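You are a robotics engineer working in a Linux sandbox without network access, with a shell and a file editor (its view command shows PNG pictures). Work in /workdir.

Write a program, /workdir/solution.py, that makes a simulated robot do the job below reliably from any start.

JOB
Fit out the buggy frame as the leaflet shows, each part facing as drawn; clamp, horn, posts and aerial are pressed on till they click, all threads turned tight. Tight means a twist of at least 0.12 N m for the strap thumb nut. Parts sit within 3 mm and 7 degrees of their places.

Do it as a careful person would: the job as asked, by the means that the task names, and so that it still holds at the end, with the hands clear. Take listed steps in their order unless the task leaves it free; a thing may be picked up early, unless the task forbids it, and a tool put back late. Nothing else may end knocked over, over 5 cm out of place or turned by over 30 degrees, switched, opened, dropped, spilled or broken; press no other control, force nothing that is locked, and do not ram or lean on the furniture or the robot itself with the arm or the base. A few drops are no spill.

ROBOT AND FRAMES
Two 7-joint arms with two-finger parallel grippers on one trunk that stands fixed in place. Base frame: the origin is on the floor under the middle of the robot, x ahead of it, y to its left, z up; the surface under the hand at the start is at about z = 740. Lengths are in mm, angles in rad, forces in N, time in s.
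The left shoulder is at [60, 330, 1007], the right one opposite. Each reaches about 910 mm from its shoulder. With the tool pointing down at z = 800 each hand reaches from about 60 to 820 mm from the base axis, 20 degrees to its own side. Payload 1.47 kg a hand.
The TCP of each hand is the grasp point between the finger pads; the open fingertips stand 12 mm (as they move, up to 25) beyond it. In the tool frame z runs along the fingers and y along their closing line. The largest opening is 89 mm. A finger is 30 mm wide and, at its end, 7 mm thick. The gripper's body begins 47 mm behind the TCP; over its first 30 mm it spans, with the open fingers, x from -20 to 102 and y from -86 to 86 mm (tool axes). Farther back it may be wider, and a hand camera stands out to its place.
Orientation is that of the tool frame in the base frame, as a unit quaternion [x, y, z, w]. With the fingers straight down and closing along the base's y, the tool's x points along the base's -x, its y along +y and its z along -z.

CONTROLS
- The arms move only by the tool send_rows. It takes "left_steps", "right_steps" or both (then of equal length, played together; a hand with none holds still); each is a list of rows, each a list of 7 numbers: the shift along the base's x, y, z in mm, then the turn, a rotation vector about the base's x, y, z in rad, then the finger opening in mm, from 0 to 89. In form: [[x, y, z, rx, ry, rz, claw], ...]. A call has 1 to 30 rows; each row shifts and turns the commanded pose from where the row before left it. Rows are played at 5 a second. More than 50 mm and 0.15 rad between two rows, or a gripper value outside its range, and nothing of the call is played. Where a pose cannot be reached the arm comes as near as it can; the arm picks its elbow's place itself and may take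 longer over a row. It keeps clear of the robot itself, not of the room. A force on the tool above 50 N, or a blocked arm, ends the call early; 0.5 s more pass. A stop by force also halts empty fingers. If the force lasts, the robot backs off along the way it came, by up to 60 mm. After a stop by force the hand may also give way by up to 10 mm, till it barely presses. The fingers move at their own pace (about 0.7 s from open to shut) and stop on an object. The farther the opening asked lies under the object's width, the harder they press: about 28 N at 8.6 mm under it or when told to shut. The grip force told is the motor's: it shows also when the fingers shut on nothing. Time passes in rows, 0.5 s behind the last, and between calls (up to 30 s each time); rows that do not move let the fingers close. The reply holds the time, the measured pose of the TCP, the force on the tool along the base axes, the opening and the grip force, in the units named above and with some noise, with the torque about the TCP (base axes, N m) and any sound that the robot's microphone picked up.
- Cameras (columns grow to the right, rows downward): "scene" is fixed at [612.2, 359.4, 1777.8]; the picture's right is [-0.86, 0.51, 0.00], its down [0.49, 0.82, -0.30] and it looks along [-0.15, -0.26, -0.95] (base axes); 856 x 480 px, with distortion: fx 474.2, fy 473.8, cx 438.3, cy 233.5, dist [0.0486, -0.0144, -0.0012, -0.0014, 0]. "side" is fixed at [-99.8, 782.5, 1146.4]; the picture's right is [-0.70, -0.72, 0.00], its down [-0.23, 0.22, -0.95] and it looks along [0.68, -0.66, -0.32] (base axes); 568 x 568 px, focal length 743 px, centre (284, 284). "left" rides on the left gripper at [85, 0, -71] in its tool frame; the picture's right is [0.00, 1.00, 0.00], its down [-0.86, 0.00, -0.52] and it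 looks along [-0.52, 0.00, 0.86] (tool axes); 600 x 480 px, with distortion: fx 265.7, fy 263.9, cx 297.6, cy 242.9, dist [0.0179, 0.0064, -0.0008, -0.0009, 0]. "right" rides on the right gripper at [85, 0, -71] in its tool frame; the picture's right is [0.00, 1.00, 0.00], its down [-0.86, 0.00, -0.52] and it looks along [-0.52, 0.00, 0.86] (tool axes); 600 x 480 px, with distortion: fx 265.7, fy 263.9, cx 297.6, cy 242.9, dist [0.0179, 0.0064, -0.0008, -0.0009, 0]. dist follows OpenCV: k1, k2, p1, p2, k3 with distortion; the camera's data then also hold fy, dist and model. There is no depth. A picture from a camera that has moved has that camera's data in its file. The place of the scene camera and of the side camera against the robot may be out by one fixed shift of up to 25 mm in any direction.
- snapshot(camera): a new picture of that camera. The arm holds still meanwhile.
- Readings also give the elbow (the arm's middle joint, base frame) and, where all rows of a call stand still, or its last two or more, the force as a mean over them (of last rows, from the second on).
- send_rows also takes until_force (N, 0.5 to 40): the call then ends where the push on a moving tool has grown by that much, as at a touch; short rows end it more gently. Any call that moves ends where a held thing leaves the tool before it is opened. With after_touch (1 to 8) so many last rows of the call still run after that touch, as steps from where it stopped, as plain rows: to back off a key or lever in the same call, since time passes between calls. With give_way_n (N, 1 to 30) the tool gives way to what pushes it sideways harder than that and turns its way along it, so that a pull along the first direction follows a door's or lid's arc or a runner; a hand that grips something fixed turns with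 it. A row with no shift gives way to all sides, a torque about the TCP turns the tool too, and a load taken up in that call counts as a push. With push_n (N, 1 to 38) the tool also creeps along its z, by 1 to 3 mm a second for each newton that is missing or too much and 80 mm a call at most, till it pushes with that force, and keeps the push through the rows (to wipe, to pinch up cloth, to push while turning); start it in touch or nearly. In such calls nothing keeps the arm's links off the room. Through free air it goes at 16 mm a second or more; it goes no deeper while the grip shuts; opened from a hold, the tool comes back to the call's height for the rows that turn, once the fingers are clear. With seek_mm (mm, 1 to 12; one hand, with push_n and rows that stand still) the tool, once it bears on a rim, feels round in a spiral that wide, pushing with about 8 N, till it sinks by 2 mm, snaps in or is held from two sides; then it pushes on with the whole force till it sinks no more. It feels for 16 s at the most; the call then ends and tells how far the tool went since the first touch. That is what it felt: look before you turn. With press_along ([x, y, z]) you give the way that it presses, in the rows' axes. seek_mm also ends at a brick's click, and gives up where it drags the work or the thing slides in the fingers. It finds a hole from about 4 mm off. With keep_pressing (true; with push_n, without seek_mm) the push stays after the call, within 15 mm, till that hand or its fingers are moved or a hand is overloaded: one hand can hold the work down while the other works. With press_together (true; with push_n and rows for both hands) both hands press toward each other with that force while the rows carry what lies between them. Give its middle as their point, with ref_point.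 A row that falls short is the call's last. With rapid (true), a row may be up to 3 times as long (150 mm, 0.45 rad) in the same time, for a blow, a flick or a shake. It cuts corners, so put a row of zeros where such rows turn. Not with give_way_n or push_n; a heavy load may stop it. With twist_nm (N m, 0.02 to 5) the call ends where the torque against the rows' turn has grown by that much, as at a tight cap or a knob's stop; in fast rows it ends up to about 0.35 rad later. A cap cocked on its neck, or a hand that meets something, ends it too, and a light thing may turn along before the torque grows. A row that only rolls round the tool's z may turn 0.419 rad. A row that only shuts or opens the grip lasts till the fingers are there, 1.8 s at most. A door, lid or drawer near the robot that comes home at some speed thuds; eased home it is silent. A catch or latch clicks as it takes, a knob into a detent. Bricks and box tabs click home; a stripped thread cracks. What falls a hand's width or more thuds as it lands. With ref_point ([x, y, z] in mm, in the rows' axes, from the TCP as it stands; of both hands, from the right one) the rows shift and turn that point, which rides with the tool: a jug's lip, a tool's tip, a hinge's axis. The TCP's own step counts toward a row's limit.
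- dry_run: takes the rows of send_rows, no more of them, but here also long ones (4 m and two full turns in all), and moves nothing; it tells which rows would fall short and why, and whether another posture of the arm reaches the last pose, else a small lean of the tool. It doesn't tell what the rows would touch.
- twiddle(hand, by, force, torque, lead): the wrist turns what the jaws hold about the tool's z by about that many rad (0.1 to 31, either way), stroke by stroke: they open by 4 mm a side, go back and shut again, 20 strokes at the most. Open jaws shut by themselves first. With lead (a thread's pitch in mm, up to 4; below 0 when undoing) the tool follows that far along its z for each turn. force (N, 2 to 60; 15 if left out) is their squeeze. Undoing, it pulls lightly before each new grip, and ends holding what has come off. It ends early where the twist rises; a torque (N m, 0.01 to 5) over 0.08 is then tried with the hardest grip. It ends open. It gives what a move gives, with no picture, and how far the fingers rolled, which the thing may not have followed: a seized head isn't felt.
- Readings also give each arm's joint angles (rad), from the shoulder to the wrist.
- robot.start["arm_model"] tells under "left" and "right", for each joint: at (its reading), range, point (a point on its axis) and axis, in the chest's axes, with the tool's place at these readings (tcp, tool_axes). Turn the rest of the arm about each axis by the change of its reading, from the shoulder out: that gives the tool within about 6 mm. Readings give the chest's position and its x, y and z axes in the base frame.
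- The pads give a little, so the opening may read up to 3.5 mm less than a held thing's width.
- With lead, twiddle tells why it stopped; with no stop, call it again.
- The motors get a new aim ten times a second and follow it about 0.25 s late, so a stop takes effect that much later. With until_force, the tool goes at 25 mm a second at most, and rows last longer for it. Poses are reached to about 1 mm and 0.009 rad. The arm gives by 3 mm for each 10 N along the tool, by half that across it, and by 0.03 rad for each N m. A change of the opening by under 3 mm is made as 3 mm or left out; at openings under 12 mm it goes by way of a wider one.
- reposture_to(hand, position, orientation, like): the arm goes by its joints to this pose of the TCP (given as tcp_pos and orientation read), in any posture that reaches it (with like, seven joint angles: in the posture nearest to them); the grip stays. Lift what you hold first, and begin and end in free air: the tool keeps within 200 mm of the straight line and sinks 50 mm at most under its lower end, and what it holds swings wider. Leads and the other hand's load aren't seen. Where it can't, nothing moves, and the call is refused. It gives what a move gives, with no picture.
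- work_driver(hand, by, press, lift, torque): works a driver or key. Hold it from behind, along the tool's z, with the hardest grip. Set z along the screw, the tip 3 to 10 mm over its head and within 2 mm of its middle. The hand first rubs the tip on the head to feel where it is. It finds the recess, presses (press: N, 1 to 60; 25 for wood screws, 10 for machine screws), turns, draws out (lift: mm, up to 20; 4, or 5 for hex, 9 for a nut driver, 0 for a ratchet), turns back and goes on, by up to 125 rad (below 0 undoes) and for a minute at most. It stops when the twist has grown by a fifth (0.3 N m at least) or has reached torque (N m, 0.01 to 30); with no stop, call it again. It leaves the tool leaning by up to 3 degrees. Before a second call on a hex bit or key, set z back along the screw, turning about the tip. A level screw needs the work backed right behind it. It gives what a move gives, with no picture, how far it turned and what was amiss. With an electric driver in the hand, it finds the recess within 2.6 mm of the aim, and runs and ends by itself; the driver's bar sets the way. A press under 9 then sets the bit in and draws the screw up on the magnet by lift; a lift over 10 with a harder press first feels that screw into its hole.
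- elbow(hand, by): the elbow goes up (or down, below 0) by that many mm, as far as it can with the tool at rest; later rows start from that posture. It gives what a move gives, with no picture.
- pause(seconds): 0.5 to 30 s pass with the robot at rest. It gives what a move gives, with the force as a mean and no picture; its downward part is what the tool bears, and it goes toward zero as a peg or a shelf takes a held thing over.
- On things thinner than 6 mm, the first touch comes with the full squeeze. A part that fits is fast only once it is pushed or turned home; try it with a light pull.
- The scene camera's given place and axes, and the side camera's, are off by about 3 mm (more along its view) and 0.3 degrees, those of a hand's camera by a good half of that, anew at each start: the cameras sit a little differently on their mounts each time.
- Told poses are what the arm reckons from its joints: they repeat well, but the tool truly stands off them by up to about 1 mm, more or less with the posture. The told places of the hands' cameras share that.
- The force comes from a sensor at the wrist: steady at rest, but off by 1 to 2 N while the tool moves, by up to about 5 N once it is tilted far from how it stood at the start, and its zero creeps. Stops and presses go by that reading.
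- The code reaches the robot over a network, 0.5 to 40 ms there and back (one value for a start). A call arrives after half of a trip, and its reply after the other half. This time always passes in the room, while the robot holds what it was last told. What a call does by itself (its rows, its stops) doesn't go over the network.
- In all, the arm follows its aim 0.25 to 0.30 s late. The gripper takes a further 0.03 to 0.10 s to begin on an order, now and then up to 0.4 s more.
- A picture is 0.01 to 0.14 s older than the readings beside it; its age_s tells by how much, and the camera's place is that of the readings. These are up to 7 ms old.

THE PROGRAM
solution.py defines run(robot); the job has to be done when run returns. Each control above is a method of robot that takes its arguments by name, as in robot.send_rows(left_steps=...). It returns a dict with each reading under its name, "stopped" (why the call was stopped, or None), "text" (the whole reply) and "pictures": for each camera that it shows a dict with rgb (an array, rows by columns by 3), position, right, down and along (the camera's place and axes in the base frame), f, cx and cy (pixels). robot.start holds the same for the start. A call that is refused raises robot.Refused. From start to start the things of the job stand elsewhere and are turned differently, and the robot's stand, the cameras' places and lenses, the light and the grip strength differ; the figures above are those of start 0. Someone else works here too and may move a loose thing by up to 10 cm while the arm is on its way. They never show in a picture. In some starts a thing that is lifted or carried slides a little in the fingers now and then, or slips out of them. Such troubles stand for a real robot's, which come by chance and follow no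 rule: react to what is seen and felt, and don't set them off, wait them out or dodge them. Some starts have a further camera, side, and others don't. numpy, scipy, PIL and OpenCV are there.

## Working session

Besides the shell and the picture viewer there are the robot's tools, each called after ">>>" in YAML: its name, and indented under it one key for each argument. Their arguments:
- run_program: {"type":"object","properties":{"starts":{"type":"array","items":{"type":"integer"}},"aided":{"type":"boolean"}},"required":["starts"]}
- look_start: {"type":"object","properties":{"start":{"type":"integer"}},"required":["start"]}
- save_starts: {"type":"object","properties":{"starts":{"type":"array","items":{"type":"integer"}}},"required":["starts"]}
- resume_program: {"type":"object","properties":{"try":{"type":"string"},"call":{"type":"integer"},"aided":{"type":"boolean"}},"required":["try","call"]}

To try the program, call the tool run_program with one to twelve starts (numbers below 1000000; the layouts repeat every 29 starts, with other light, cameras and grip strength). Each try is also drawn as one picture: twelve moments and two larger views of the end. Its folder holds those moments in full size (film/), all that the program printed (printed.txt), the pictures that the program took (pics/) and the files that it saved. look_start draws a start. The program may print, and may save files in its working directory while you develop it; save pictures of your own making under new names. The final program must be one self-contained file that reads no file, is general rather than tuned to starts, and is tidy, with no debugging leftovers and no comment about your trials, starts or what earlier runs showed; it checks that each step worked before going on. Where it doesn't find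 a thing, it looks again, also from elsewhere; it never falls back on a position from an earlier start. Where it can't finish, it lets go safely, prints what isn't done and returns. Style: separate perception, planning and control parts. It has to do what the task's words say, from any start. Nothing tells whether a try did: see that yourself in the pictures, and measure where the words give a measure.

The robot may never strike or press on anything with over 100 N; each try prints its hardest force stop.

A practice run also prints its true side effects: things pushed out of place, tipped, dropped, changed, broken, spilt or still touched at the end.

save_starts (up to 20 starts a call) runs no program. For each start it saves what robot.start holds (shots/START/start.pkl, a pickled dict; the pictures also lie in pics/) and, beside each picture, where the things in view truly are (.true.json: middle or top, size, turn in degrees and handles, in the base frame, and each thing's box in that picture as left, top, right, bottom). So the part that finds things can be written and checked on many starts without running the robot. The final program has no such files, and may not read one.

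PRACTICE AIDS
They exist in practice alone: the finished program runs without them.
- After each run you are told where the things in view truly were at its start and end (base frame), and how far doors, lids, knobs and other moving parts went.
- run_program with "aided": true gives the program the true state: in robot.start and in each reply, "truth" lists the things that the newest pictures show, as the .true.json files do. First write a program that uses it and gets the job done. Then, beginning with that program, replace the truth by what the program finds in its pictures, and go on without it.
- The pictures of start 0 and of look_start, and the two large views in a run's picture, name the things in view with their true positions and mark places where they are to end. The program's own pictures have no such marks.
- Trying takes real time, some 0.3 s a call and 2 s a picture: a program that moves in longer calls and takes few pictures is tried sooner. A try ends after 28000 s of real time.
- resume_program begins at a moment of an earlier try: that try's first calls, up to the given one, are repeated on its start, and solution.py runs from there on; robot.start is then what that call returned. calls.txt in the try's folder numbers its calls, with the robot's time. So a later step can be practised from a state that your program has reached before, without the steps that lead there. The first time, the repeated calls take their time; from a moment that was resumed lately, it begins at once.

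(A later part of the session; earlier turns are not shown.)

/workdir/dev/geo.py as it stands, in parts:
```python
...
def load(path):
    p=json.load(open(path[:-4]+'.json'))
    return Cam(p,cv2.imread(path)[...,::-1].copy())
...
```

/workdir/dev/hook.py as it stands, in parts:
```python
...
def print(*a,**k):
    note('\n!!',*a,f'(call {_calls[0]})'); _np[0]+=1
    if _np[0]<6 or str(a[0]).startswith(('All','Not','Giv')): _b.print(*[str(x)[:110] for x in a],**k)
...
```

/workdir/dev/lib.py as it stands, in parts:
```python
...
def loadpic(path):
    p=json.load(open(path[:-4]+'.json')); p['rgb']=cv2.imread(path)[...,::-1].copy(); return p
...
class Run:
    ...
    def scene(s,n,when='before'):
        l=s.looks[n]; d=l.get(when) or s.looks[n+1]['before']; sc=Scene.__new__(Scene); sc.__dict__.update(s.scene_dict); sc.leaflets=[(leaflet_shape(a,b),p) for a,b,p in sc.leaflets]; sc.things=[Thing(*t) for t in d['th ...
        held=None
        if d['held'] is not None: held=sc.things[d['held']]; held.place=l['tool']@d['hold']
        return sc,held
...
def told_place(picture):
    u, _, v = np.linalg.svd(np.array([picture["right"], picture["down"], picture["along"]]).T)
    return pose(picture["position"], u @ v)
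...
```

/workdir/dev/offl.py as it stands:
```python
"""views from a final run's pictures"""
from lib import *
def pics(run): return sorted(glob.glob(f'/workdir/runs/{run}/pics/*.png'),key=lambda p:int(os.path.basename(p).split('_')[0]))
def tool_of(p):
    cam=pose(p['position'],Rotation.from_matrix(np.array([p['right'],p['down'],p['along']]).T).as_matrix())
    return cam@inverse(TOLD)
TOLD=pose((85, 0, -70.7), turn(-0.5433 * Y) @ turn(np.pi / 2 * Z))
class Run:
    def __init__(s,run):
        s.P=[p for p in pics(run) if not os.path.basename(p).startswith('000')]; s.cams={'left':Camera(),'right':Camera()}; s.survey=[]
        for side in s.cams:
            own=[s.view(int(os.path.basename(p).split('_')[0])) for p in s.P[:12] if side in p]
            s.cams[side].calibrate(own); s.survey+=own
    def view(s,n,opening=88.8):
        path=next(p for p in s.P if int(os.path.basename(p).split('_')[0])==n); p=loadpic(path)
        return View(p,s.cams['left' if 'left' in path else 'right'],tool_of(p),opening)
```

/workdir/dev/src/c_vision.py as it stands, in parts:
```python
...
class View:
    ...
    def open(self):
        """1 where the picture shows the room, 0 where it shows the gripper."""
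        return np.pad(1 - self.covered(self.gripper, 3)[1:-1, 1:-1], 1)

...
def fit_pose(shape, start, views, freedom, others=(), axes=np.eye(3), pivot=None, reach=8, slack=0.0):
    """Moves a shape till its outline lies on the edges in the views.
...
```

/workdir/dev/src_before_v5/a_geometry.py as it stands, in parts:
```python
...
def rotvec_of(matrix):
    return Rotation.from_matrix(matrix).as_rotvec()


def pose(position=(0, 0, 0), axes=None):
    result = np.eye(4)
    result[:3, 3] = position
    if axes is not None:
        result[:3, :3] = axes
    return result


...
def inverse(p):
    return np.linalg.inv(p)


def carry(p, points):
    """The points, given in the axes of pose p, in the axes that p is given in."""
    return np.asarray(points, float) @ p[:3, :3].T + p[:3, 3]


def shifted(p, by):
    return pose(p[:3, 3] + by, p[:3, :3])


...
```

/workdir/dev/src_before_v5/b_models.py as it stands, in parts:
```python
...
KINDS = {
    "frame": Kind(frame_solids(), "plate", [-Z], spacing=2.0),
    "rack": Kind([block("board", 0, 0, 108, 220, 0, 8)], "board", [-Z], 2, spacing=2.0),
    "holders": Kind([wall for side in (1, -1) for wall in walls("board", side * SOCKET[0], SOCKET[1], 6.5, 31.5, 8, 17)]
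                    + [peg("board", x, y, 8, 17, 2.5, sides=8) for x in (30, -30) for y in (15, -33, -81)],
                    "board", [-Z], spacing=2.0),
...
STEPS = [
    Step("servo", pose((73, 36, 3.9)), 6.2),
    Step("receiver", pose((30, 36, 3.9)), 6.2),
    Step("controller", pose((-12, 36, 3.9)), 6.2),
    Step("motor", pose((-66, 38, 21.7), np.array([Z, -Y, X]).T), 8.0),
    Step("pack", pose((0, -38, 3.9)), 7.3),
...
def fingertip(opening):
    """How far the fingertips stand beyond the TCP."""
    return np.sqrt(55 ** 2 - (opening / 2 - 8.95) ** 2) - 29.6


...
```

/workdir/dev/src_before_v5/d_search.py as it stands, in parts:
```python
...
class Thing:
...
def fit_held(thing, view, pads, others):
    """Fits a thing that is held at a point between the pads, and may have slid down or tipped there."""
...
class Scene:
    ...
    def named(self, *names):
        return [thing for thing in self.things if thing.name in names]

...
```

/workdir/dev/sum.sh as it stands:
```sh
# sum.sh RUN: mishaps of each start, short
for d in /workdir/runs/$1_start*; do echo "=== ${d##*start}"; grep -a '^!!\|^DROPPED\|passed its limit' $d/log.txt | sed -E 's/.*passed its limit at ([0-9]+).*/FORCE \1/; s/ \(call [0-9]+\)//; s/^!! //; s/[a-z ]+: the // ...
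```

>>> run_program:
  starts: [252,237,249,254,243]
  aided: true

```text
start 252: the program ran to its end; ended at 896 s after 470 calls; force stops 0; side effects: none; picture: runs/062_start252/film.png
truly, at the start (base frame, mm): buggy motor middle [498.0, 348.0, 758.0], turned -140.0 degrees; speed controller middle [808.0, 191.0, 751.0], turned 144.0 degrees; receiver middle [423.0, 169.0, 749.0], turned -104.0 degrees; steering servo middle [383.0, -135.0, 762.0], turned 59.0 degrees; drive pack middle [372.0, 285.0, 751.0], turned 83.0 degrees; pack strap middle [449.0, -105.0, 749.0], turned -95.0 degrees; front buffer middle [525.0, 250.0, 749.0], turned -87.0 degrees; buffer brace middle [372.0, -306.0, 748.0], turned -103.0 degrees; short red damper stay middle [651.0, -255.0, 767.0], turned -83.0 degrees; tall blue damper stay middle [657.0, -311.0, 774.0], turned -83.0 degrees; motor clamp middle [414.0, 41.0, 748.0], turned -83.0 degrees; strap thumb nut middle [418.0, -241.0, 746.0], turned -115.0 degrees; body post middle [539.0, -266.0, 778.0], turned -83.0 degrees; strap thumb nut middle [349.0, -254.0, 746.0], turned 179.0 degrees; body post middle [546.0, -325.0, 778.0], turned -83.0 degrees; servo horn middle [361.0, -69.0, 746.0], turned -29.0 degrees
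truly, at the end (base frame, mm): buggy motor middle [616.0, 78.0, 762.0], turned -90.0 degrees; speed controller middle [614.0, 18.0, 755.0], turned 90.0 degrees; receiver middle [614.0, -25.0, 753.0], turned -90.0 degrees; steering servo middle [615.0, -67.0, 766.0], turned -90.0 degrees; drive pack middle [540.0, 5.0, 755.0], turned -90.0 degrees; pack strap middle [540.0, 4.0, 776.0], turned -90.0 degrees; front buffer middle [525.0, 250.0, 749.0], turned -87.0 degrees; buffer brace middle [372.0, -306.0, 748.0], turned -103.0 degrees; short red damper stay middle [651.0, -255.0, 767.0], turned -83.0 degrees; tall blue damper stay middle [657.0, -311.0, 774.0], turned -83.0 degrees; motor clamp middle [615.0, 71.0, 767.0], turned 90.0 degrees; strap thumb nut middle [540.0, -73.0, 779.0], turned -10.0 degrees; body post middle [539.0, -266.0, 778.0], turned -83.0 degrees; strap thumb nut middle [539.0, 83.0, 779.0], turned -176.0 degrees; body post middle [546.0, -325.0, 778.0], turned -83.0 degrees; servo horn middle [606.0, -78.0, 791.0], turned -88.0 degrees
receiver: the receiver moved in the fingers
receiver: the receiver moved in the fingers
motor: the motor is not home
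motor: the motor is not home
All parts are fitted.

start 237: the program ran to its end; ended at 1359 s after 771 calls; force stops 0; side effects: none; picture: runs/062_start237/film.png
truly, at the start (base frame, mm): buggy motor middle [485.0, 250.0, 758.0], turned -53.0 degrees; speed controller middle [746.0, 294.0, 751.0], turned 60.0 degrees; receiver middle [424.0, 166.0, 749.0], turned -30.0 degrees; steering servo middle [359.0, -273.0, 762.0], turned -166.0 degrees; drive pack middle [344.0, 150.0, 751.0], turned -76.0 degrees; pack strap middle [444.0, -103.0, 749.0], turned -93.0 degrees; front buffer middle [491.0, 330.0, 749.0], turned 85.0 degrees; buffer brace middle [359.0, -111.0, 748.0], turned 144.0 degrees; short red damper stay middle [650.0, -253.0, 767.0], turned -90.0 degrees; tall blue damper stay middle [650.0, -309.0, 774.0], turned -90.0 degrees; motor clamp middle [443.0, 82.0, 748.0], turned 23.0 degrees; strap thumb nut middle [340.0, 34.0, 746.0], turned -115.0 degrees; body post middle [538.0, -251.0, 778.0], turned -90.0 degrees; strap thumb nut middle [428.0, -251.0, 746.0], turned -65.0 degrees; body post middle [538.0, -311.0, 778.0], turned -90.0 degrees; servo horn middle [567.0, -219.0, 746.0], turned -1.0 degrees
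truly, at the end (base frame, mm): buggy motor middle [619.0, 85.0, 762.0], turned -90.0 degrees; speed controller middle [617.0, 25.0, 755.0], turned 90.0 degrees; receiver middle [617.0, -17.0, 753.0], turned 90.0 degrees; steering servo middle [618.0, -60.0, 766.0], turned -90.0 degrees; drive pack middle [543.0, 13.0, 755.0], turned -90.0 degrees; pack strap middle [543.0, 12.0, 776.0], turned -90.0 degrees; front buffer middle [491.0, 330.0, 749.0], turned 85.0 degrees; buffer brace middle [359.0, -111.0, 748.0], turned 144.0 degrees; short red damper stay middle [650.0, -253.0, 767.0], turned -90.0 degrees; tall blue damper stay middle [650.0, -309.0, 774.0], turned -90.0 degrees; motor clamp middle [619.0, 79.0, 767.0], turned -90.0 degrees; strap thumb nut middle [543.0, -65.0, 780.0], turned -38.0 degrees; body post middle [538.0, -251.0, 778.0], turned -90.0 degrees; strap thumb nut middle [543.0, 91.0, 779.0], turned -43.0 degrees; body post middle [538.0, -311.0, 778.0], turned -90.0 degrees; servo horn middle [609.0, -70.0, 791.0], turned -90.0 degrees
servo: the servo is not found
servo: the servo is not found
servo: the servo is not found
motor: the motor is not home
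horn: the horn moved in the fingers
All parts are fitted.

start 249: the program ran to its end; ended at 1139 s after 644 calls; force stops 0; side effects: none; picture: runs/062_start249/film.png
truly, at the start (base frame, mm): buggy motor middle [808.0, 160.0, 758.0], turned -176.0 degrees; speed controller middle [383.0, 207.0, 751.0], turned 85.0 degrees; receiver middle [293.0, 67.0, 749.0], turned 124.0 degrees; steering servo middle [713.0, -451.0, 762.0], turned 4.0 degrees; drive pack middle [373.0, 3.0, 751.0], turned -88.0 degrees; pack strap middle [398.0, -192.0, 749.0], turned -93.0 degrees; front buffer middle [537.0, 108.0, 749.0], turned -94.0 degrees; buffer brace middle [338.0, -170.0, 748.0], turned 179.0 degrees; short red damper stay middle [600.0, -353.0, 767.0], turned -90.0 degrees; tall blue damper stay middle [600.0, -409.0, 774.0], turned -90.0 degrees; motor clamp middle [495.0, 212.0, 748.0], turned 51.0 degrees; strap thumb nut middle [549.0, -460.0, 746.0], turned 78.0 degrees; body post middle [488.0, -351.0, 778.0], turned -90.0 degrees; strap thumb nut middle [299.0, -84.0, 746.0], turned 60.0 degrees; body post middle [488.0, -411.0, 778.0], turned -90.0 degrees; servo horn middle [395.0, -314.0, 746.0], turned -7.0 degrees
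truly, at the end (base frame, mm): buggy motor middle [570.0, -26.0, 762.0], turned -92.0 degrees; speed controller middle [565.0, -86.0, 755.0], turned 88.0 degrees; receiver middle [564.0, -128.0, 753.0], turned 88.0 degrees; steering servo middle [563.0, -171.0, 766.0], turned -92.0 degrees; drive pack middle [491.0, -96.0, 755.0], turned -92.0 degrees; pack strap middle [491.0, -96.0, 776.0], turned 88.0 degrees; front buffer middle [537.0, 108.0, 749.0], turned -94.0 degrees; buffer brace middle [338.0, -170.0, 748.0], turned 179.0 degrees; short red damper stay middle [600.0, -353.0, 767.0], turned -90.0 degrees; tall blue damper stay middle [600.0, -409.0, 774.0], turned -90.0 degrees; motor clamp middle [569.0, -32.0, 767.0], turned -92.0 degrees; strap thumb nut middle [493.0, -18.0, 779.0], turned 4.0 degrees; body post middle [488.0, -351.0, 778.0], turned -90.0 degrees; strap thumb nut middle [488.0, -174.0, 779.0], turned 75.0 degrees; body post middle [488.0, -411.0, 778.0], turned -90.0 degrees; servo horn middle [553.0, -180.0, 791.0], turned -93.0 degrees
servo: the fingers missed the servo
servo: the fingers missed the servo
servo: the fingers missed the servo
servo: the servo is not found
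servo: the servo is not found
All parts are fitted.

start 254: the program ran to its end; ended at 1126 s after 661 calls; force stops 0; side effects: none; picture: runs/062_start254/film.png
truly, at the start (base frame, mm): buggy motor middle [637.0, 203.0, 758.0], turned 85.0 degrees; speed controller middle [420.0, 162.0, 751.0], turned 9.0 degrees; receiver middle [249.0, -156.0, 749.0], turned 53.0 degrees; steering servo middle [280.0, -386.0, 762.0], turned 78.0 degrees; drive pack middle [318.0, -1.0, 751.0], turned -104.0 degrees; pack strap middle [331.0, -199.0, 749.0], turned -90.0 degrees; front buffer middle [544.0, 105.0, 749.0], turned -97.0 degrees; buffer brace middle [267.0, -245.0, 748.0], turned 147.0 degrees; short red damper stay middle [563.0, -373.0, 767.0], turned -90.0 degrees; tall blue damper stay middle [563.0, -429.0, 774.0], turned -90.0 degrees; motor clamp middle [347.0, 205.0, 748.0], turned -72.0 degrees; strap thumb nut middle [329.0, -468.0, 746.0], turned -25.0 degrees; body post middle [451.0, -372.0, 778.0], turned -90.0 degrees; strap thumb nut middle [485.0, -343.0, 750.0], turned 18.0 degrees; body post middle [451.0, -432.0, 778.0], turned -90.0 degrees; servo horn middle [409.0, -369.0, 755.0], turned 5.0 degrees
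truly, at the end (base frame, mm): buggy motor middle [518.0, -20.0, 762.0], turned -91.0 degrees; speed controller middle [515.0, -81.0, 755.0], turned -91.0 degrees; receiver middle [515.0, -123.0, 753.0], turned 89.0 degrees; steering servo middle [515.0, -166.0, 766.0], turned -91.0 degrees; drive pack middle [441.0, -92.0, 755.0], turned 89.0 degrees; pack strap middle [441.0, -92.0, 776.0], turned -90.0 degrees; front buffer middle [544.0, 105.0, 749.0], turned -97.0 degrees; buffer brace middle [267.0, -245.0, 748.0], turned 147.0 degrees; short red damper stay middle [563.0, -374.0, 767.0], turned -90.0 degrees; tall blue damper stay middle [563.0, -430.0, 774.0], turned -90.0 degrees; motor clamp middle [518.0, -27.0, 767.0], turned 89.0 degrees; strap thumb nut middle [442.0, -14.0, 779.0], turned -161.0 degrees; body post middle [451.0, -372.0, 778.0], turned -90.0 degrees; strap thumb nut middle [440.0, -170.0, 779.0], turned -43.0 degrees; body post middle [451.0, -432.0, 778.0], turned -90.0 degrees; servo horn middle [505.0, -175.0, 791.0], turned -94.0 degrees
motor: the motor is not home
horn: the horn moved in the fingers
horn: the horn is not home
horn: the horn is not home
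nut: the nut does not go into its seat
All parts are fitted.

start 243: the program ran to its end; ended at 1255 s after 1019 calls; force stops 0; side effects: none; picture: runs/062_start243/film.png
truly, at the start (base frame, mm): buggy motor middle [758.0, 211.0, 761.0], turned -168.0 degrees; speed controller middle [423.0, 221.0, 751.0], turned 149.0 degrees; receiver middle [615.0, 211.0, 749.0], turned -58.0 degrees; steering servo middle [482.0, -318.0, 762.0], turned -120.0 degrees; drive pack middle [427.0, 58.0, 751.0], turned -96.0 degrees; pack strap middle [380.0, -202.0, 749.0], turned 89.0 degrees; front buffer middle [633.0, 110.0, 749.0], turned -88.0 degrees; buffer brace middle [473.0, -98.0, 748.0], turned 93.0 degrees; short red damper stay middle [744.0, -372.0, 767.0], turned -90.0 degrees; tall blue damper stay middle [744.0, -428.0, 774.0], turned -90.0 degrees; motor clamp middle [753.0, 115.0, 748.0], turned -1.0 degrees; strap thumb nut middle [433.0, -418.0, 746.0], turned -147.0 degrees; body post middle [632.0, -369.0, 778.0], turned -90.0 degrees; strap thumb nut middle [457.0, -256.0, 746.0], turned -117.0 degrees; body post middle [632.0, -429.0, 778.0], turned -90.0 degrees; servo horn middle [446.0, -369.0, 746.0], turned 14.0 degrees
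truly, at the end (base frame, mm): buggy motor middle [663.0, -25.0, 765.0], turned -88.0 degrees; speed controller middle [665.0, -83.0, 755.0], turned -89.0 degrees; receiver middle [665.0, -125.0, 753.0], turned 91.0 degrees; steering servo middle [666.0, -168.0, 766.0], turned -89.0 degrees; drive pack middle [591.0, -96.0, 755.0], turned -89.0 degrees; pack strap middle [380.0, -202.0, 749.0], turned 89.0 degrees; front buffer middle [633.0, 110.0, 749.0], turned -88.0 degrees; buffer brace middle [473.0, -98.0, 748.0], turned 93.0 degrees; short red damper stay middle [744.0, -372.0, 767.0], turned -90.0 degrees; tall blue damper stay middle [744.0, -428.0, 774.0], turned -90.0 degrees; motor clamp middle [666.0, -27.0, 770.0], turned -89.0 degrees; strap thumb nut middle [433.0, -418.0, 746.0], turned -147.0 degrees; body post middle [632.0, -369.0, 778.0], turned -90.0 degrees; strap thumb nut middle [457.0, -256.0, 746.0], turned -117.0 degrees; body post middle [632.0, -429.0, 778.0], turned -90.0 degrees; servo horn middle [657.0, -178.0, 791.0], turned -91.0 degrees
clamp: the clamp is not home
clamp: the clamp is not home
clamp: the clamp is not home
clamp: the clamp is not home
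clamp: the clamp is not home
Giving up: the clamp could not be fitted.
Not done: clamp, buffer, strap, brace, nut, tall stay, short stay, post, aerial.
```

```bash
cd /workdir; bash dev/sum.sh 062; echo; sed -n '/<<state2/,/<<state3/p' runs/062_start243/log.txt | cut -c1-1500; echo ------; sed -n '/<<state8/,$p' runs/062_start252/log.txt | cut -c1-1100
```

```text
=== 237
3 servo is not found|motor is not home|horn is not home|All parts are fitted.|
=== 243
16 clamp is not home|Gclamp could not be fitted.|Not done: clamp, buffer, strap, brace, nut, tall stay, short|
=== 249
3 fingers missed the servo|2 servo is not found|motor is not home|All parts are fitted.|
=== 252
2 motor is not home|All parts are fitted.|
=== 254
motor is not home|2 horn is not home|nut does not go into its seat|All parts are fitted.|

<<state2 call 99 clock 171.7 real 211 cpu 38>>
#28 lying 0.54 -0.4 1.5 0.0 | -0.0 0.0 -6.5; TRUE [-3.  -0.9  3. ] tilt 10/90 yaw -168.0/11
== motor: left w36.0 last True square True cost 4.3 t=187.9 [0, 0] grip 35.9 False
weight 1.6 #29 held 0.50 -0.8 -0.1 -0.0 | 0.0 3.0 0.8; TRUE [-3.9  0.3  2.9] tilt 10/87 yaw -169.0/10
#30 frame 0.64 0.1 0.1 0.0 | 0.0 0.0 -0.0; held 0.48 0.2 -0.1 0.0 | -0.0 -0.7 -0.9; TRUE [ 0.1 -3.1  3.4] tilt 7/91 yaw -89.0/91
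#31 frame 0.59 0.0 -0.0 -0.0 | 0.0 0.0 -0.0; held 0.44 -0.1 0.1 0.0 | 0.0 0.0 0.3; TRUE [ 0.3 -3.1  2.5] tilt 8/90 yaw -90.0/89
over [-0.1  0.1] down [0.3 0.1 2.2]
#32 frame 0.65 -0.2 -0.3 0.5 | -0.0 -0.0 0.1; seated 0.64 0.2 -0.6 -0.0 | -0.0 -0.0 2.4; TRUE [ 0.  -2.3  2.8] tilt 12/90 yaw -89.0/92
<<state3 call 122 clock 208.6 real 241 cpu 40>>
------
<<state8 call 407 clock 533.7 real 586 cpu 72>>
#98 lying 0.87 2.1 1.1 -0.1 | -0.0 0.0 -0.4; TRUE [-0.1  0.3  0.2] tilt 0/0 yaw -115.0/-0
== nut: left w21.8 last True square True cost 2.4 t=536.8 [0, 0] grip 21.6 False
weight -0.1 #99 held 0.62 -0.5 0.0 0.0 | 0.0 2.9 0.0; TRUE [-0.1 -0.4 -0. ] tilt 0/3 yaw -115.0/-90
#100 frame 0.46 -0.5 -1.1 0.2 | 0.1 -0.0 0.1; held 0.78 -0.1 0.2 -0.0 | 0.0 0.7 -0.0; TRUE [-0.3  0.4 -0.2] tilt 3/1 yaw 1.0/26
#101 frame 0.44 0.0 0.0 -0.0 | 0.0 0.0 -0.0; held 0.66 0.1 0.1 0.0 | 0.1 -1.1 -0.0; TRUE [ 0.3  0.9 -0. ] tilt 4/1 yaw 1.0/26
over [ 0.1 -0.3] down [-0.1 -0.1  5. ]
pull -0.4 [-1.4 -1.3 -0.3] (2.8N -0.3) (7.0N -0.3) twiddled [ 0.3 -0.4 30.2] fingers rolled: 17.453 / strokes: 7
#102 frame 0.47 1.8 -0.5 -0.2 | -0.0 0.0 0.2; twiddled [-1.9 -0.6 25.5] fingers rolled: 17.506 / strokes: 8 / stopped: the twist at the wrist rose to the torque asked for
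#103 frame 0.70 -1.7 3.6 0.2 | 0.1 0.0 -0.3; TRUE [-0.2 -0.8  0.1] tilt 0/0 yaw -11.0/-90
<<state10 call 435 clock 701.5 real 806 cpu 73>>
#104 lying 0.90 1.7 1.5 -0.1 | -0.0 0.0 0.1; TRUE [-0.5  0.3  0.2] tilt 0/0 yaw 179.0/0
== nut: left w21.8 last True square True cost 2.0 t=704.2 [0, 0] grip 22.0 False
weight 0.5 #105 held 0.59 -0.6 -0.1 0.0 | -0.1 2.5 0.0; TRUE [-0.4 -0.5  0.8] tilt 0/3 yaw 179.0/-90
#106 frame 0.76 -0.2 0.3 -0.7 | 0.0 0.0 0.0; held 0.71 0.1 -0.1 0.0 | -0.0 -2.5 -0.0; TRUE [-0.7 -0.3  0.5] tilt 3/3 yaw -167.0/-76
#107 frame 0.71 -0.1 -0.1 -0.0 | 0.0 0.0 -0.0; held 0.84 -0.4 0.2 0.0 | 0.2 -0.1 0.0; TRUE [ 0.3 -1.2  0.6] tilt 1/0 yaw -167.0/-76
over [ 0.2 -0.3] down [-0.4  0.2  5.3]
pull -0.5 [ 0.5 -1.2 -0.5] (1.4N -0.5) (6.3N -0.4) twiddled [-1.3 -0.2 29.8] fingers rolled: 18.85 / strokes: 7
#108 frame 0.60 -0.5 1.3 0.0 | 0.0 -0.0 0.2; twiddled [-1.2 -3.5 26.2] fingers rolled: 15.376 / strokes: 7
#109 frame 0.61 -1.8 -3.6 0.1 | -0.1 -0.0 0.4; twiddled [-0.7 -0.  27.2] fingers rolled: 0.175 / strokes: 2 / stopped: the twist at the wrist rose to the torque asked for
#110 frame 0.69 -1.1 0.4 0.3 | 0.0 -0.0 -0.0; TRUE [-0.  -0.1  0.1] tilt 0/0 yaw -176.0/-90
<<state11 call 468 clock 891.5 real 1048 cpu 74>>

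!! All parts are fitted. (call 470)
```

```bash
cd /workdir/dev; cat > t_252.py <<'E'
import offl, lib
from offl import *
D=lib.Run('062_start252'); n=next(i for i,l in enumerate(D.looks) if l['side']=='right')
p=loadpic(D.files[n]); offl.TOLD=inverse(D.looks[n]['tool'])@told_place(p); print('told',offl.TOLD[:3,3])
R=offl.Run('061_start252'); print('calibrated',R.cams['right'].mount[:3,3], rotvec_of((inverse(offl.TOLD)@R.cams['right'].mount)[:3,:3])*1000)
sc,_=D.scene(len(D.looks)-1); FR=KINDS['frame'].shape; F=sc.named('frame')[0].place; sh=KINDS['nut'].shape
parts=lambda F:[(KINDS[s.name].shape,F@s.seat) for s in STEPS[:11]]
F=shifted(F,(0,2,0))
for g,ns in ((654,(660,663,665,675)),(694,(700,703,705,707,718)),(736,(743,746,748,750,761))):
  v=R.view(ns[0],21.6); tool=shifted(v.tool,-45*Z); hold=inverse(tool)@pose((*tool[:2,3],740.))
  print('grip at',tool[:3,3])
  for n in ns:
    v=R.view(n,21.6); s=''
    if n!=ns[0]:
      for play in (3,3,3,1): f=fit_pose(FR,F,[v],play*np.array([1,1,.2,.001,.001,.006]),[v.gripper+parts(F)],pivot=np.array([-78,-38,32.]),reach=int(3+4*play)); F=f.place if f.share>.3 else F
      s=f'frame {f.share:.2f} seat {(F@STEPS[11].seat)[:3,3].round(1)}'
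    pads=(fingertip(21.6)-6)*Z
    fit=fit_held(Thing('nut',v.tool@hold),v,carry(v.tool,pads),parts(F)+[(FR,F)])
    h=inverse(v.tool)@fit.place; ch=h@inverse(hold)
    print(n,v.tool[:3,3].round(1),s,'held %.2f'%fit.share,(carry(ch,pads)-pads).round(1),np.degrees(rotvec_of(ch[:3,:3])).round(1),'nut',fit.place[:3,3].round(1))
E
python3 t_252.py
```

```text
told [ 84.579  -0.75  -70.307]
calibrated [ 87.062   0.579 -70.491] [ 0.726 -1.083 -3.922]
grip at [ 348.724 -256.849  767.886]
660 [ 348.7 -256.8  812.9]  held 0.85 [-1.7 -0.1  0. ] [-0.   2.4 -0. ] nut [ 348.8 -255.5  785. ]
663 [541.3  83.8 827.6] frame 0.66 seat [541.   82.7 770.5] held 0.88 [-1.7  0.   0. ] [ 0.1  2.9 -0. ] nut [539.   81.6 799.9]
665 [541.7  84.1 807.7] frame 0.63 seat [540.9  82.9 771. ] held 0.89 [-1.7  0.1  0. ] [0.1 2.5 0. ] nut [539.5  81.7 780. ]
675 [542.4  83.2 832.6] frame 0.63 seat [540.7  83.  770.5] held 1.00 [-1.8 -0.   0. ] [ 0.   6.1 -0. ] nut [540.6  81.4 804.8]
grip at [423.76   80.152 766.638]
700 [423.8  80.2 811.6]  held 0.88 [ 0.6 -0.   0. ] [-0.   5.2  0. ] nut [424.4  79.1 785. ]
703 [541.5  84.6 829.3] frame 0.68 seat [540.9  83.4 770.3] held 0.76 [0.6 0.4 0. ] [-0.1  4.7 -0. ] nut [541.8  83.6 802.6]
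705 [540.9  84.9 807.7] frame 0.67 seat [540.8  82.9 770.3] held 0.77 [-0.1 -0.6  0. ] [ 0.1  5.1 -0. ] nut [540.   83.5 781.1]
707 [542.3  85.5 808.9] frame 0.64 seat [541.   83.  769.9] held 0.75 [-0.1 -0.6  0. ] [ 0.1  5.1 -0. ] nut [541.3  83.9 782.3]
718 [542.   85.4 833.3] frame 0.69 seat [540.3  82.9 769.7] held 0.46 [-1.1 -0.2 -0. ] [-0.   0.9  0. ] nut [540.9  82.2 806.9]
grip at [417.476  81.425 766.622]
743 [417.5  81.4 811.6]  held 1.00 [-1.2 -0.1  2.1] [0.  1.7 0. ] nut [416.9  80.6 782.9]
746 [540.2  83.4 828.1] frame 0.71 seat [540.   82.7 769.7] held 0.98 [-1.1 -0.1  2. ] [-0.   1.9 -0. ] nut [538.7  80.7 799.7]
748 [541.6  84.7 809.6] frame 0.64 seat [539.8  83.  769.8] held 0.96 [-0.8 -0.   1.8] [-0.   1.3  0. ] nut [540.6  82.8 781.2]
750 [540.1  83.2 807.5] frame 0.62 seat [539.9  82.4 769.9] held 0.89 [-0.5  0.   1.7] [0.  0.8 0. ] nut [538.9  81.  779.3]
761 [540.4  83.6 832.8] frame 0.70 seat [539.9  83.1 769.9] held 0.46 [ 0.  -0.1  0. ] [ 0.  1. -0.] nut [539.4  81.9 806.2]
```

```bash
cd /workdir/dev; cat > t_z.py <<'E'
from lib import *
for d in sorted(glob.glob('/workdir/runs/*/looks.pkl')):
    name=d.split('/')[-2]
    try: L,sd,st=pickle.load(open(d,'rb'))
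    except Exception as e: continue
    if len(L)<60: continue
    out=''
    for side in ('left','right'):
        z=[]
        for l in L:
            a,b=[next((t[1] for t in l[w]['things'] if t[0]=='frame'),None) if w in l else None for w in ('before','after')]
            if l['side']==side and a is not None and b is not None and np.abs(a-b).max()>1e-6: z.append(b[2,3]-740)
        m=[l['mount'] for l in L if l['side']==side]
        out+=f' | {side} n{len(z):3d} z {np.median(z) if z else 0:5.1f} [{min(z,default=0):5.1f},{max(z,default=0):5.1f}]'+(f' mount {m[-1][:3,3].round(1)}' if m else '')
    print(name,out)
E
python3 t_z.py
```

```text
016_start0  | left n 22 z   0.0 [ -0.2,  0.8] mount [ 82.3  -0.1 -68.2] | right n  3 z   0.2 [  0.2,  0.3] mount [ 83.8   0.4 -70.5]
027_start100  | left n 36 z   0.4 [  0.1,  0.9] mount [ 87.7  -0.4 -72.9] | right n 33 z   0.4 [ -0.5,  1.8] mount [ 84.    0.8 -69.9]
027_start101  | left n 30 z   0.2 [ -0.3,  0.6] mount [ 83.8  -1.  -72. ] | right n 41 z   0.4 [ -0.1,  1.1] mount [ 86.4  -2.8 -71.8]
029_start117  | left n  0 z   0.0 [  0.0,  0.0] mount [ 80.1  -0.  -66.9] | right n  3 z   0.2 [  0.2,  0.3] mount [ 83.3   0.3 -64.9]
029_start118  | left n 12 z  -0.1 [ -0.8,  0.6] mount [ 85.3  -0.8 -71. ] | right n 24 z  -0.0 [ -0.3,  0.5] mount [ 83.6   1.6 -69.6]
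029_start119  | left n 29 z   0.2 [ -0.3,  0.9] mount [ 83.6  -0.1 -69.6] | right n  6 z   0.1 [  0.1,  0.2] mount [ 83.5  -0.2 -70.8]
029_start120  | left n 18 z   0.3 [ -0.3,  0.8] mount [ 85.   -0.4 -71.2] | right n 44 z  -0.8 [ -2.5, -0.4] mount [ 84.4   0.3 -72.8]
029_start121  | left n 21 z   0.5 [  0.0,  1.5] mount [ 81.5   1.6 -67.8] | right n 25 z   0.3 [ -0.1,  0.8] mount [ 86.3   0.8 -72.5]
029_start122  | left n 30 z   0.2 [ -0.2,  1.1] mount [ 84.2  -1.7 -68.1] | right n 45 z   0.2 [ -0.5,  0.7] mount [ 86.9  -0.3 -69.4]
029_start123  | left n 36 z   0.3 [ -0.2,  0.7] mount [ 83.1  -0.5 -70.8] | right n  7 z   0.4 [  0.2,  0.7] mount [ 82.2  -1.6 -70.4]
029_start124  | left n 10 z   0.4 [ -0.1,  0.6] mount [ 83.7   0.8 -69.2] | right n 62 z   1.0 [  0.4,  1.7] mount [ 83.1   0.8 -67.3]
029_start125  | left n 24 z   0.2 [ -0.3,  0.7] mount [ 82.5   0.2 -67. ] | right n 22 z   0.0 [ -0.5,  0.4] mount [ 83.    0.5 -71.9]
030_start126  | left n 47 z   0.1 [ -0.5,  0.9] mount [ 84.1  -0.5 -72. ] | right n 38 z   0.8 [ -0.3,  1.8] mount [ 84.2   0.1 -69.4]
030_start127  | left n 18 z   0.5 [  0.2,  0.7] mount [ 85.5  -1.9 -73.3] | right n 50 z   0.4 [ -0.2,  1.2] mount [ 86.2  -1.1 -72.5]
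030_start128  | left n 35 z   0.6 [  0.1,  1.0] mount [ 85.2  -0.9 -71.9] | right n  3 z   0.2 [ -0.1,  0.2] mount [ 85.2   2.1 -71.5]
030_start129  | left n 45 z   0.7 [  0.2,  1.2] mount [ 82.   -0.8 -67. ] | right n 20 z   0.7 [ -0.3,  1.4] mount [ 84.2   1.3 -70.1]
030_start130  | left n 23 z   0.3 [ -0.2,  0.5] mount [ 83.5  -1.2 -68.1] | right n 42 z   0.6 [ -0.1,  1.2] mount [ 85.8   0.5 -71.4]
030_start131  | left n 18 z   0.3 [ -0.2,  0.7] mount [ 83.5  -2.5 -69.9] | right n  4 z   1.1 [  0.9,  1.1] mount [ 85.4  -0.1 -70.9]
030_start132  | left n 23 z   0.1 [ -0.2,  0.6] mount [ 83.3  -0.2 -71.3] | right n 60 z   0.2 [ -0.4,  1.3] mount [ 83.8   0.6 -71. ]
030_start133  | left n 14 z   0.5 [  0.2,  0.8] mount [ 83.3   0.1 -69.7] | right n 53 z   0.0 [ -1.3,  1.1] mount [ 82.6  -1.  -70.1]
030_start134  | left n 20 z   0.1 [ -0.4,  0.6] mount [ 83.9  -0.  -70.8] | right n 46 z   0.3 [ -0.4,  1.0] mount [ 84.    2.  -71.3]
030_start135  | left n 46 z   1.1 [  0.6,  2.0] mount [ 84.5  -0.5 -70.8] | right n 24 z   0.8 [  0.1,  1.7] mount [ 85.9  -0.4 -71.2]
033_start136  | left n 10 z   0.0 [ -0.3,  0.4] mount [ 86.4   1.7 -73.5] | right n 53 z   0.2 [ -0.4,  1.0] mount [ 86.4   0.3 -71.6]
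033_start137  | left n 25 z   0.2 [ -0.5,  1.3] mount [ 83.9   0.1 -70. ] | right n 17 z  -0.1 [ -0.6,  0.6] mount [ 83.9   1.  -68.1]
033_start138  | left n 21 z   0.2 [ -0.2,  0.8] mount [ 83.7  -0.4 -68.4] | right n 54 z   1.0 [  0.2,  1.4] mount [ 84.3   0.5 -67.9]
033_start139  | left n 39 z   0.3 [ -0.1,  0.8] mount [ 83.3  -1.1 -70.7] | right n 30 z  -0.1 [ -1.1,  0.3] mount [ 84.3   1.1 -71.6]
033_start140  | left n 24 z   0.5 [  0.1,  0.9] mount [ 83.6   0.7 -71. ] | right n 45 z  -0.2 [ -0.6,  0.4] mount [ 85.5  -1.5 -71.7]
033_start141  | left n 28 z   0.5 [ -0.2,  0.9] mount [ 84.9   2.  -71.1] | right n 37 z   0.1 [ -0.9,  0.5] mount [ 84.    1.2 -70.8]
033_start142  | left n 17 z   1.0 [  0.5,  1.2] mount [ 83.4  -0.6 -69.9] | right n 51 z   0.2 [ -0.7,  0.5] mount [ 83.1   1.1 -70.3]
033_start144  | left n 33 z   0.5 [  0.1,  0.9] mount [ 84.5   0.4 -70.9] | right n 29 z   0.1 [ -0.4,  0.6] mount [ 85.5   0.3 -73.4]
033_start160  | left n 44 z   0.3 [ -0.7,  0.7] mount [ 82.7  -1.5 -68.4] | right n 22 z   0.2 [ -0.4,  0.7] mount [ 86.2   0.1 -73.4]
036_start145  | left n 35 z   0.2 [ -0.2,  0.7] mount [ 84.1   0.9 -70.9] | right n 21 z   0.3 [ -0.2,  0.7] mount [ 85.4  -2.2 -71.1]
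036_start146  | left n  0 z   0.0 [  0.0,  0.0] mount [ 86.3   3.  -71. ] | right n  0 z   0.0 [  0.0,  0.0] mount [ 83.7  -0.3 -68.2]
036_start147  | left n 15 z   0.3 [ -0.0,  0.5] mount [ 83.3   0.4 -68.5] | right n 98 z   0.1 [ -0.5,  1.0] mount [ 83.5   1.  -71. ]
036_start148  | left n 46 z   0.4 [ -0.1,  1.0] mount [ 87.   -1.4 -69.3] | right n 17 z   0.5 [ -0.4,  1.2] mount [ 82.7  -0.3 -71.2]
036_start149  | left n 27 z   0.3 [ -0.4,  1.6] mount [ 84.6   1.3 -70.5] | right n 30 z   1.4 [ -0.5,  2.1] mount [ 82.8   1.3 -69.5]
036_start150  | left n 21 z   0.3 [ -0.2,  0.5] mount [ 86.7  -1.2 -71.6] | right n 72 z   0.6 [ -0.6,  1.1] mount [ 85.    1.5 -70.7]
036_start172  | left n  7 z  -0.5 [ -0.7, -0.1] mount [ 85.2   0.6 -71.9] | right n 52 z   0.3 [ -0.3,  1.0] mount [ 83.6   1.  -68.8]
038_start174  | left n 44 z   0.4 [ -0.6,  1.3] mount [ 85.2  -1.3 -71.1] | right n 19 z   0.4 [ -0.3,  0.7] mount [ 82.4  -0.4 -68.3]
038_start175  | left n 26 z  -0.1 [ -0.7,  1.0] mount [ 83.2  -0.5 -67.6] | right n 36 z   0.1 [ -0.6,  0.5] mount [ 84.7  -0.7 -68.5]
038_start176  | left n 17 z   0.5 [  0.2,  1.1] mount [ 82.7  -1.2 -71.1] | right n 57 z   0.5 [ -0.5,  1.6] mount [ 83.2  -0.3 -68.8]
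038_start177  | left n 37 z  -0.6 [ -1.5, -0.2] mount [ 85.7  -0.8 -72.9] | right n 31 z   0.2 [ -0.6,  1.4] mount [ 82.7   1.9 -65.3]
038_start178  | left n 13 z   0.2 [ -0.0,  0.3] mount [ 82.9  -0.3 -71.7] | right n 54 z   0.3 [ -0.4,  1.3] mount [ 84.8  -0.4 -70.3]
038_start179  | left n 28 z   0.8 [  0.1,  1.4] mount [ 86.    0.5 -71.4] | right n 43 z   0.0 [ -0.6,  0.8] mount [ 85.   -0.7 -71.2]
038_start180  | left n 36 z  -1.5 [ -2.0, -0.1] mount [ 82.4  -1.6 -69.7] | right n 36 z   0.0 [ -0.8,  0.6] mount [ 87.2   0.7 -76.1]
038_start182  | left n  5 z  -0.6 [ -0.8,  0.1] mount [ 84.   -0.3 -71. ] | right n 63 z  -0.1 [ -1.0,  0.9] mount [ 86.3  -0.7 -69.5]
038_start183  | left n 33 z   0.1 [ -0.9,  1.4] mount [ 85.3   1.1 -69.4] | right n 34 z   1.2 [  0.1,  1.6] mount [ 86.2   0.4 -69.9]
041_start184  | left n 20 z   0.9 [  0.3,  1.4] mount [ 85.1   1.6 -67.4] | right n 49 z   0.2 [ -0.9,  0.7] mount [ 85.9  -0.5 -72.5]
041_start185  | left n 13 z   0.5 [  0.0,  0.8] mount [ 85.7  -1.8 -72.9] | right n 53 z  -0.7 [ -1.3,  0.1] mount [ 82.9   0.6 -69.3]
041_start186  | left n 24 z   1.3 [  0.9,  1.6] mount [ 84.7   0.  -69.6] | right n 55 z   0.3 [ -0.8,  1.2] mount [ 86.1  -0.  -71.7]
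041_start187  | left n 39 z   0.7 [  0.2,  1.1] mount [ 85.9  -1.1 -73.7] | right n 28 z   0.6 [ -0.3,  1.1] mount [ 82.   -0.6 -68.6]
041_start188  | left n 17 z   0.2 [ -0.1,  0.6] mount [ 84.6   1.5 -71.9] | right n 47 z   0.5 [ -0.0,  1.3] mount [ 85.8  -0.  -76.1]
041_start189  | left n 48 z   0.3 [  0.0,  1.1] mount [ 87.5   0.7 -73.5] | right n  6 z  -0.1 [ -0.8,  0.5] mount [ 84.    0.2 -70.1]
041_start190  | left n  4 z   0.5 [  0.3,  0.6] mount [ 82.7  -0.1 -68.9] | right n 64 z   0.2 [ -0.7,  0.8] mount [ 83.6  -1.8 -69.7]
041_start191  | left n 15 z   0.9 [  0.7,  1.2] mount [ 87.8   0.4 -71.5] | right n 61 z  -0.2 [ -0.6,  1.0] mount [ 85.4  -0.5 -68.8]
041_start192  | left n 23 z  -0.4 [ -0.8,  0.0] mount [ 83.7  -0.7 -69.5] | right n 47 z   0.2 [ -0.4,  0.9] mount [ 82.9   2.1 -71.5]
041_start193  | left n 29 z   0.3 [ -0.2,  1.0] mount [ 84.7   1.5 -70.4] | right n 37 z   0.1 [ -0.8,  0.6] mount [ 82.9  -0.4 -68.9]
043_start195  | left n 25 z  -0.2 [ -0.7,  0.6] mount [ 85.5   3.5 -72.1] | right n 41 z   0.3 [ -0.5,  1.0] mount [ 83.    1.2 -68.8]
043_start199  | left n 19 z   0.0 [ -0.3,  0.3] mount [ 86.2  -1.1 -71.3] | right n  6 z   0.3 [  0.3,  0.5] mount [ 82.9  -0.1 -69.8]
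043_start200  | left n 23 z   0.1 [ -0.5,  0.8] mount [ 83.   -1.9 -68.7] | right n 44 z   0.2 [ -0.5,  0.7] mount [ 85.    0.1 -69.3]
043_start204  | left n 24 z   0.2 [ -0.3,  0.7] mount [ 83.2   0.1 -69.3] | right n 37 z   0.6 [  0.1,  1.4] mount [ 82.   -0.5 -67.5]
043_start205  | left n 23 z  -0.5 [ -1.1, -0.1] mount [ 85.3   2.  -68.6] | right n 50 z   0.5 [  0.0,  1.2] mount [ 83.9  -1.2 -73.2]
043_start206  | left n  6 z   0.3 [  0.2,  0.4] mount [ 83.2   0.3 -70.8] | right n  7 z   0.3 [  0.3,  0.5] mount [ 84.8  -0.2 -70.3]
043_start207  | left n 21 z   0.6 [  0.3,  0.9] mount [ 85.1  -1.4 -71.3] | right n 46 z   0.4 [ -0.3,  1.1] mount [ 82.2  -1.5 -68.6]
043_start208  | left n 29 z   0.8 [  0.1,  2.9] mount [ 82.6  -0.5 -69.1] | right n 56 z  -0.9 [ -2.7,  0.7] mount [ 85.7   0.7 -72.3]
043_start209  | left n 34 z  -0.0 [ -0.8,  0.3] mount [ 83.2  -0.9 -69.9] | right n 34 z   0.4 [ -0.1,  1.0] mount [ 85.1  -0.8 -71.8]
043_start210  | left n 49 z  -0.2 [ -0.5,  0.4] mount [ 85.4  -1.9 -70.2] | right n 34 z   0.1 [ -0.3,  0.4] mount [ 84.   -0.5 -71.1]
049_start211  | left n 13 z   0.6 [  0.2,  1.2] mount [ 86.8  -0.5 -72.7] | right n 46 z  -0.1 [ -0.8,  0.6] mount [ 85.    0.4 -71.9]
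051_start211  | left n  0 z   0.0 [  0.0,  0.0] mount [ 86.8  -0.5 -72.7] | right n  0 z   0.0 [  0.0,  0.0] mount [ 85.    0.4 -71.9]
055_start223  | left n 31 z   0.4 [  0.0,  1.0] mount [ 84.8  -0.  -70.7] | right n 34 z   0.0 [ -0.4,  0.6] mount [ 83.6  -0.3 -69.3]
055_start225  | left n 21 z   0.3 [  0.2,  0.7] mount [ 82.8   2.3 -71.4] | right n 48 z   0.9 [  0.3,  1.6] mount [ 87.7  -0.  -73.9]
055_start226  | left n 43 z  -0.4 [ -0.7,  0.4] mount [ 84.9   1.9 -70. ] | right n 18 z  -0.3 [ -1.3,  0.3] mount [ 86.    0.5 -71.7]
055_start229  | left n 36 z   0.2 [ -0.4,  0.4] mount [ 87.2   0.7 -74.3] | right n 25 z   0.3 [ -0.4,  0.6] mount [ 83.5   0.8 -69.8]
055_start231  | left n 39 z  -0.0 [ -0.4,  0.3] mount [ 85.   -0.3 -67.2] | right n 35 z  -0.0 [ -0.6,  0.7] mount [ 85.7   0.2 -72.9]
055_start232  | left n 32 z   0.2 [ -0.3,  0.7] mount [ 86.2  -1.7 -74.8] | right n 26 z   0.7 [  0.4,  1.1] mount [ 86.5   0.1 -71.7]
057_start226  | left n  0 z   0.0 [  0.0,  0.0] mount [ 84.9   1.9 -70. ] | right n  0 z   0.0 [  0.0,  0.0] mount [ 86.    0.5 -71.7]
059_start211  | left n 17 z   0.6 [  0.5,  1.0] mount [ 86.8  -0.5 -72.7] | right n 60 z  -0.0 [ -0.5,  0.5] mount [ 85.    0.4 -71.9]
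059_start217  | left n 37 z   0.1 [ -0.3,  0.9] mount [ 87.2  -0.7 -72.1] | right n 31 z   0.1 [ -0.6,  0.6] mount [ 83.3   1.4 -71.4]
059_start224  | left n 26 z   0.6 [ -0.2,  1.4] mount [ 85.8  -0.2 -72.1] | right n 47 z   0.3 [ -0.8,  1.5] mount [ 82.6   1.  -71. ]
059_start227  | left n 28 z   0.4 [ -0.9,  1.0] mount [ 83.5  -1.4 -70.9] | right n 44 z   1.8 [  0.6,  2.8] mount [ 84.5   1.7 -71.1]
059_start228  | left n 32 z  -0.1 [ -0.5,  0.7] mount [ 85.5  -0.1 -67.7] | right n 25 z   0.2 [ -0.4,  0.9] mount [ 82.5   1.3 -68.8]
059_start230  | left n 20 z   0.5 [ -0.1,  1.1] mount [ 83.7  -0.  -70.9] | right n 54 z   0.3 [ -0.3,  0.9] mount [ 85.3  -0.9 -71. ]
062_start237  | left n 38 z  -0.9 [ -1.4, -0.2] mount [ 83.4   0.2 -65.8] | right n  9 z  -0.1 [ -0.4,  0.0] mount [ 84.9   0.2 -68.6]
062_start243  | left n 87 z   0.8 [ -0.4,  1.6] mount [ 83.7   1.2 -69.4] | right n 11 z  -0.2 [ -0.4,  0.0] mount [ 86.7   0.1 -68.7]
062_start249  | left n 23 z   0.3 [ -0.2,  0.6] mount [ 82.8   0.5 -71.1] | right n 19 z   0.2 [  0.0,  0.6] mount [ 86.4  -1.6 -72.5]
062_start252  | left n 44 z   0.1 [ -0.3,  0.6] mount [ 86.6   2.  -72.5] | right n 14 z  -2.1 [ -2.3, -1.8] mount [ 87.1   0.6 -70.5]
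062_start254  | left n 23 z   0.4 [  0.1,  1.6] mount [ 86.1   0.1 -70.3] | right n 34 z  -0.4 [ -0.8,  0.4] mount [ 82.2  -0.7 -68.9]
```

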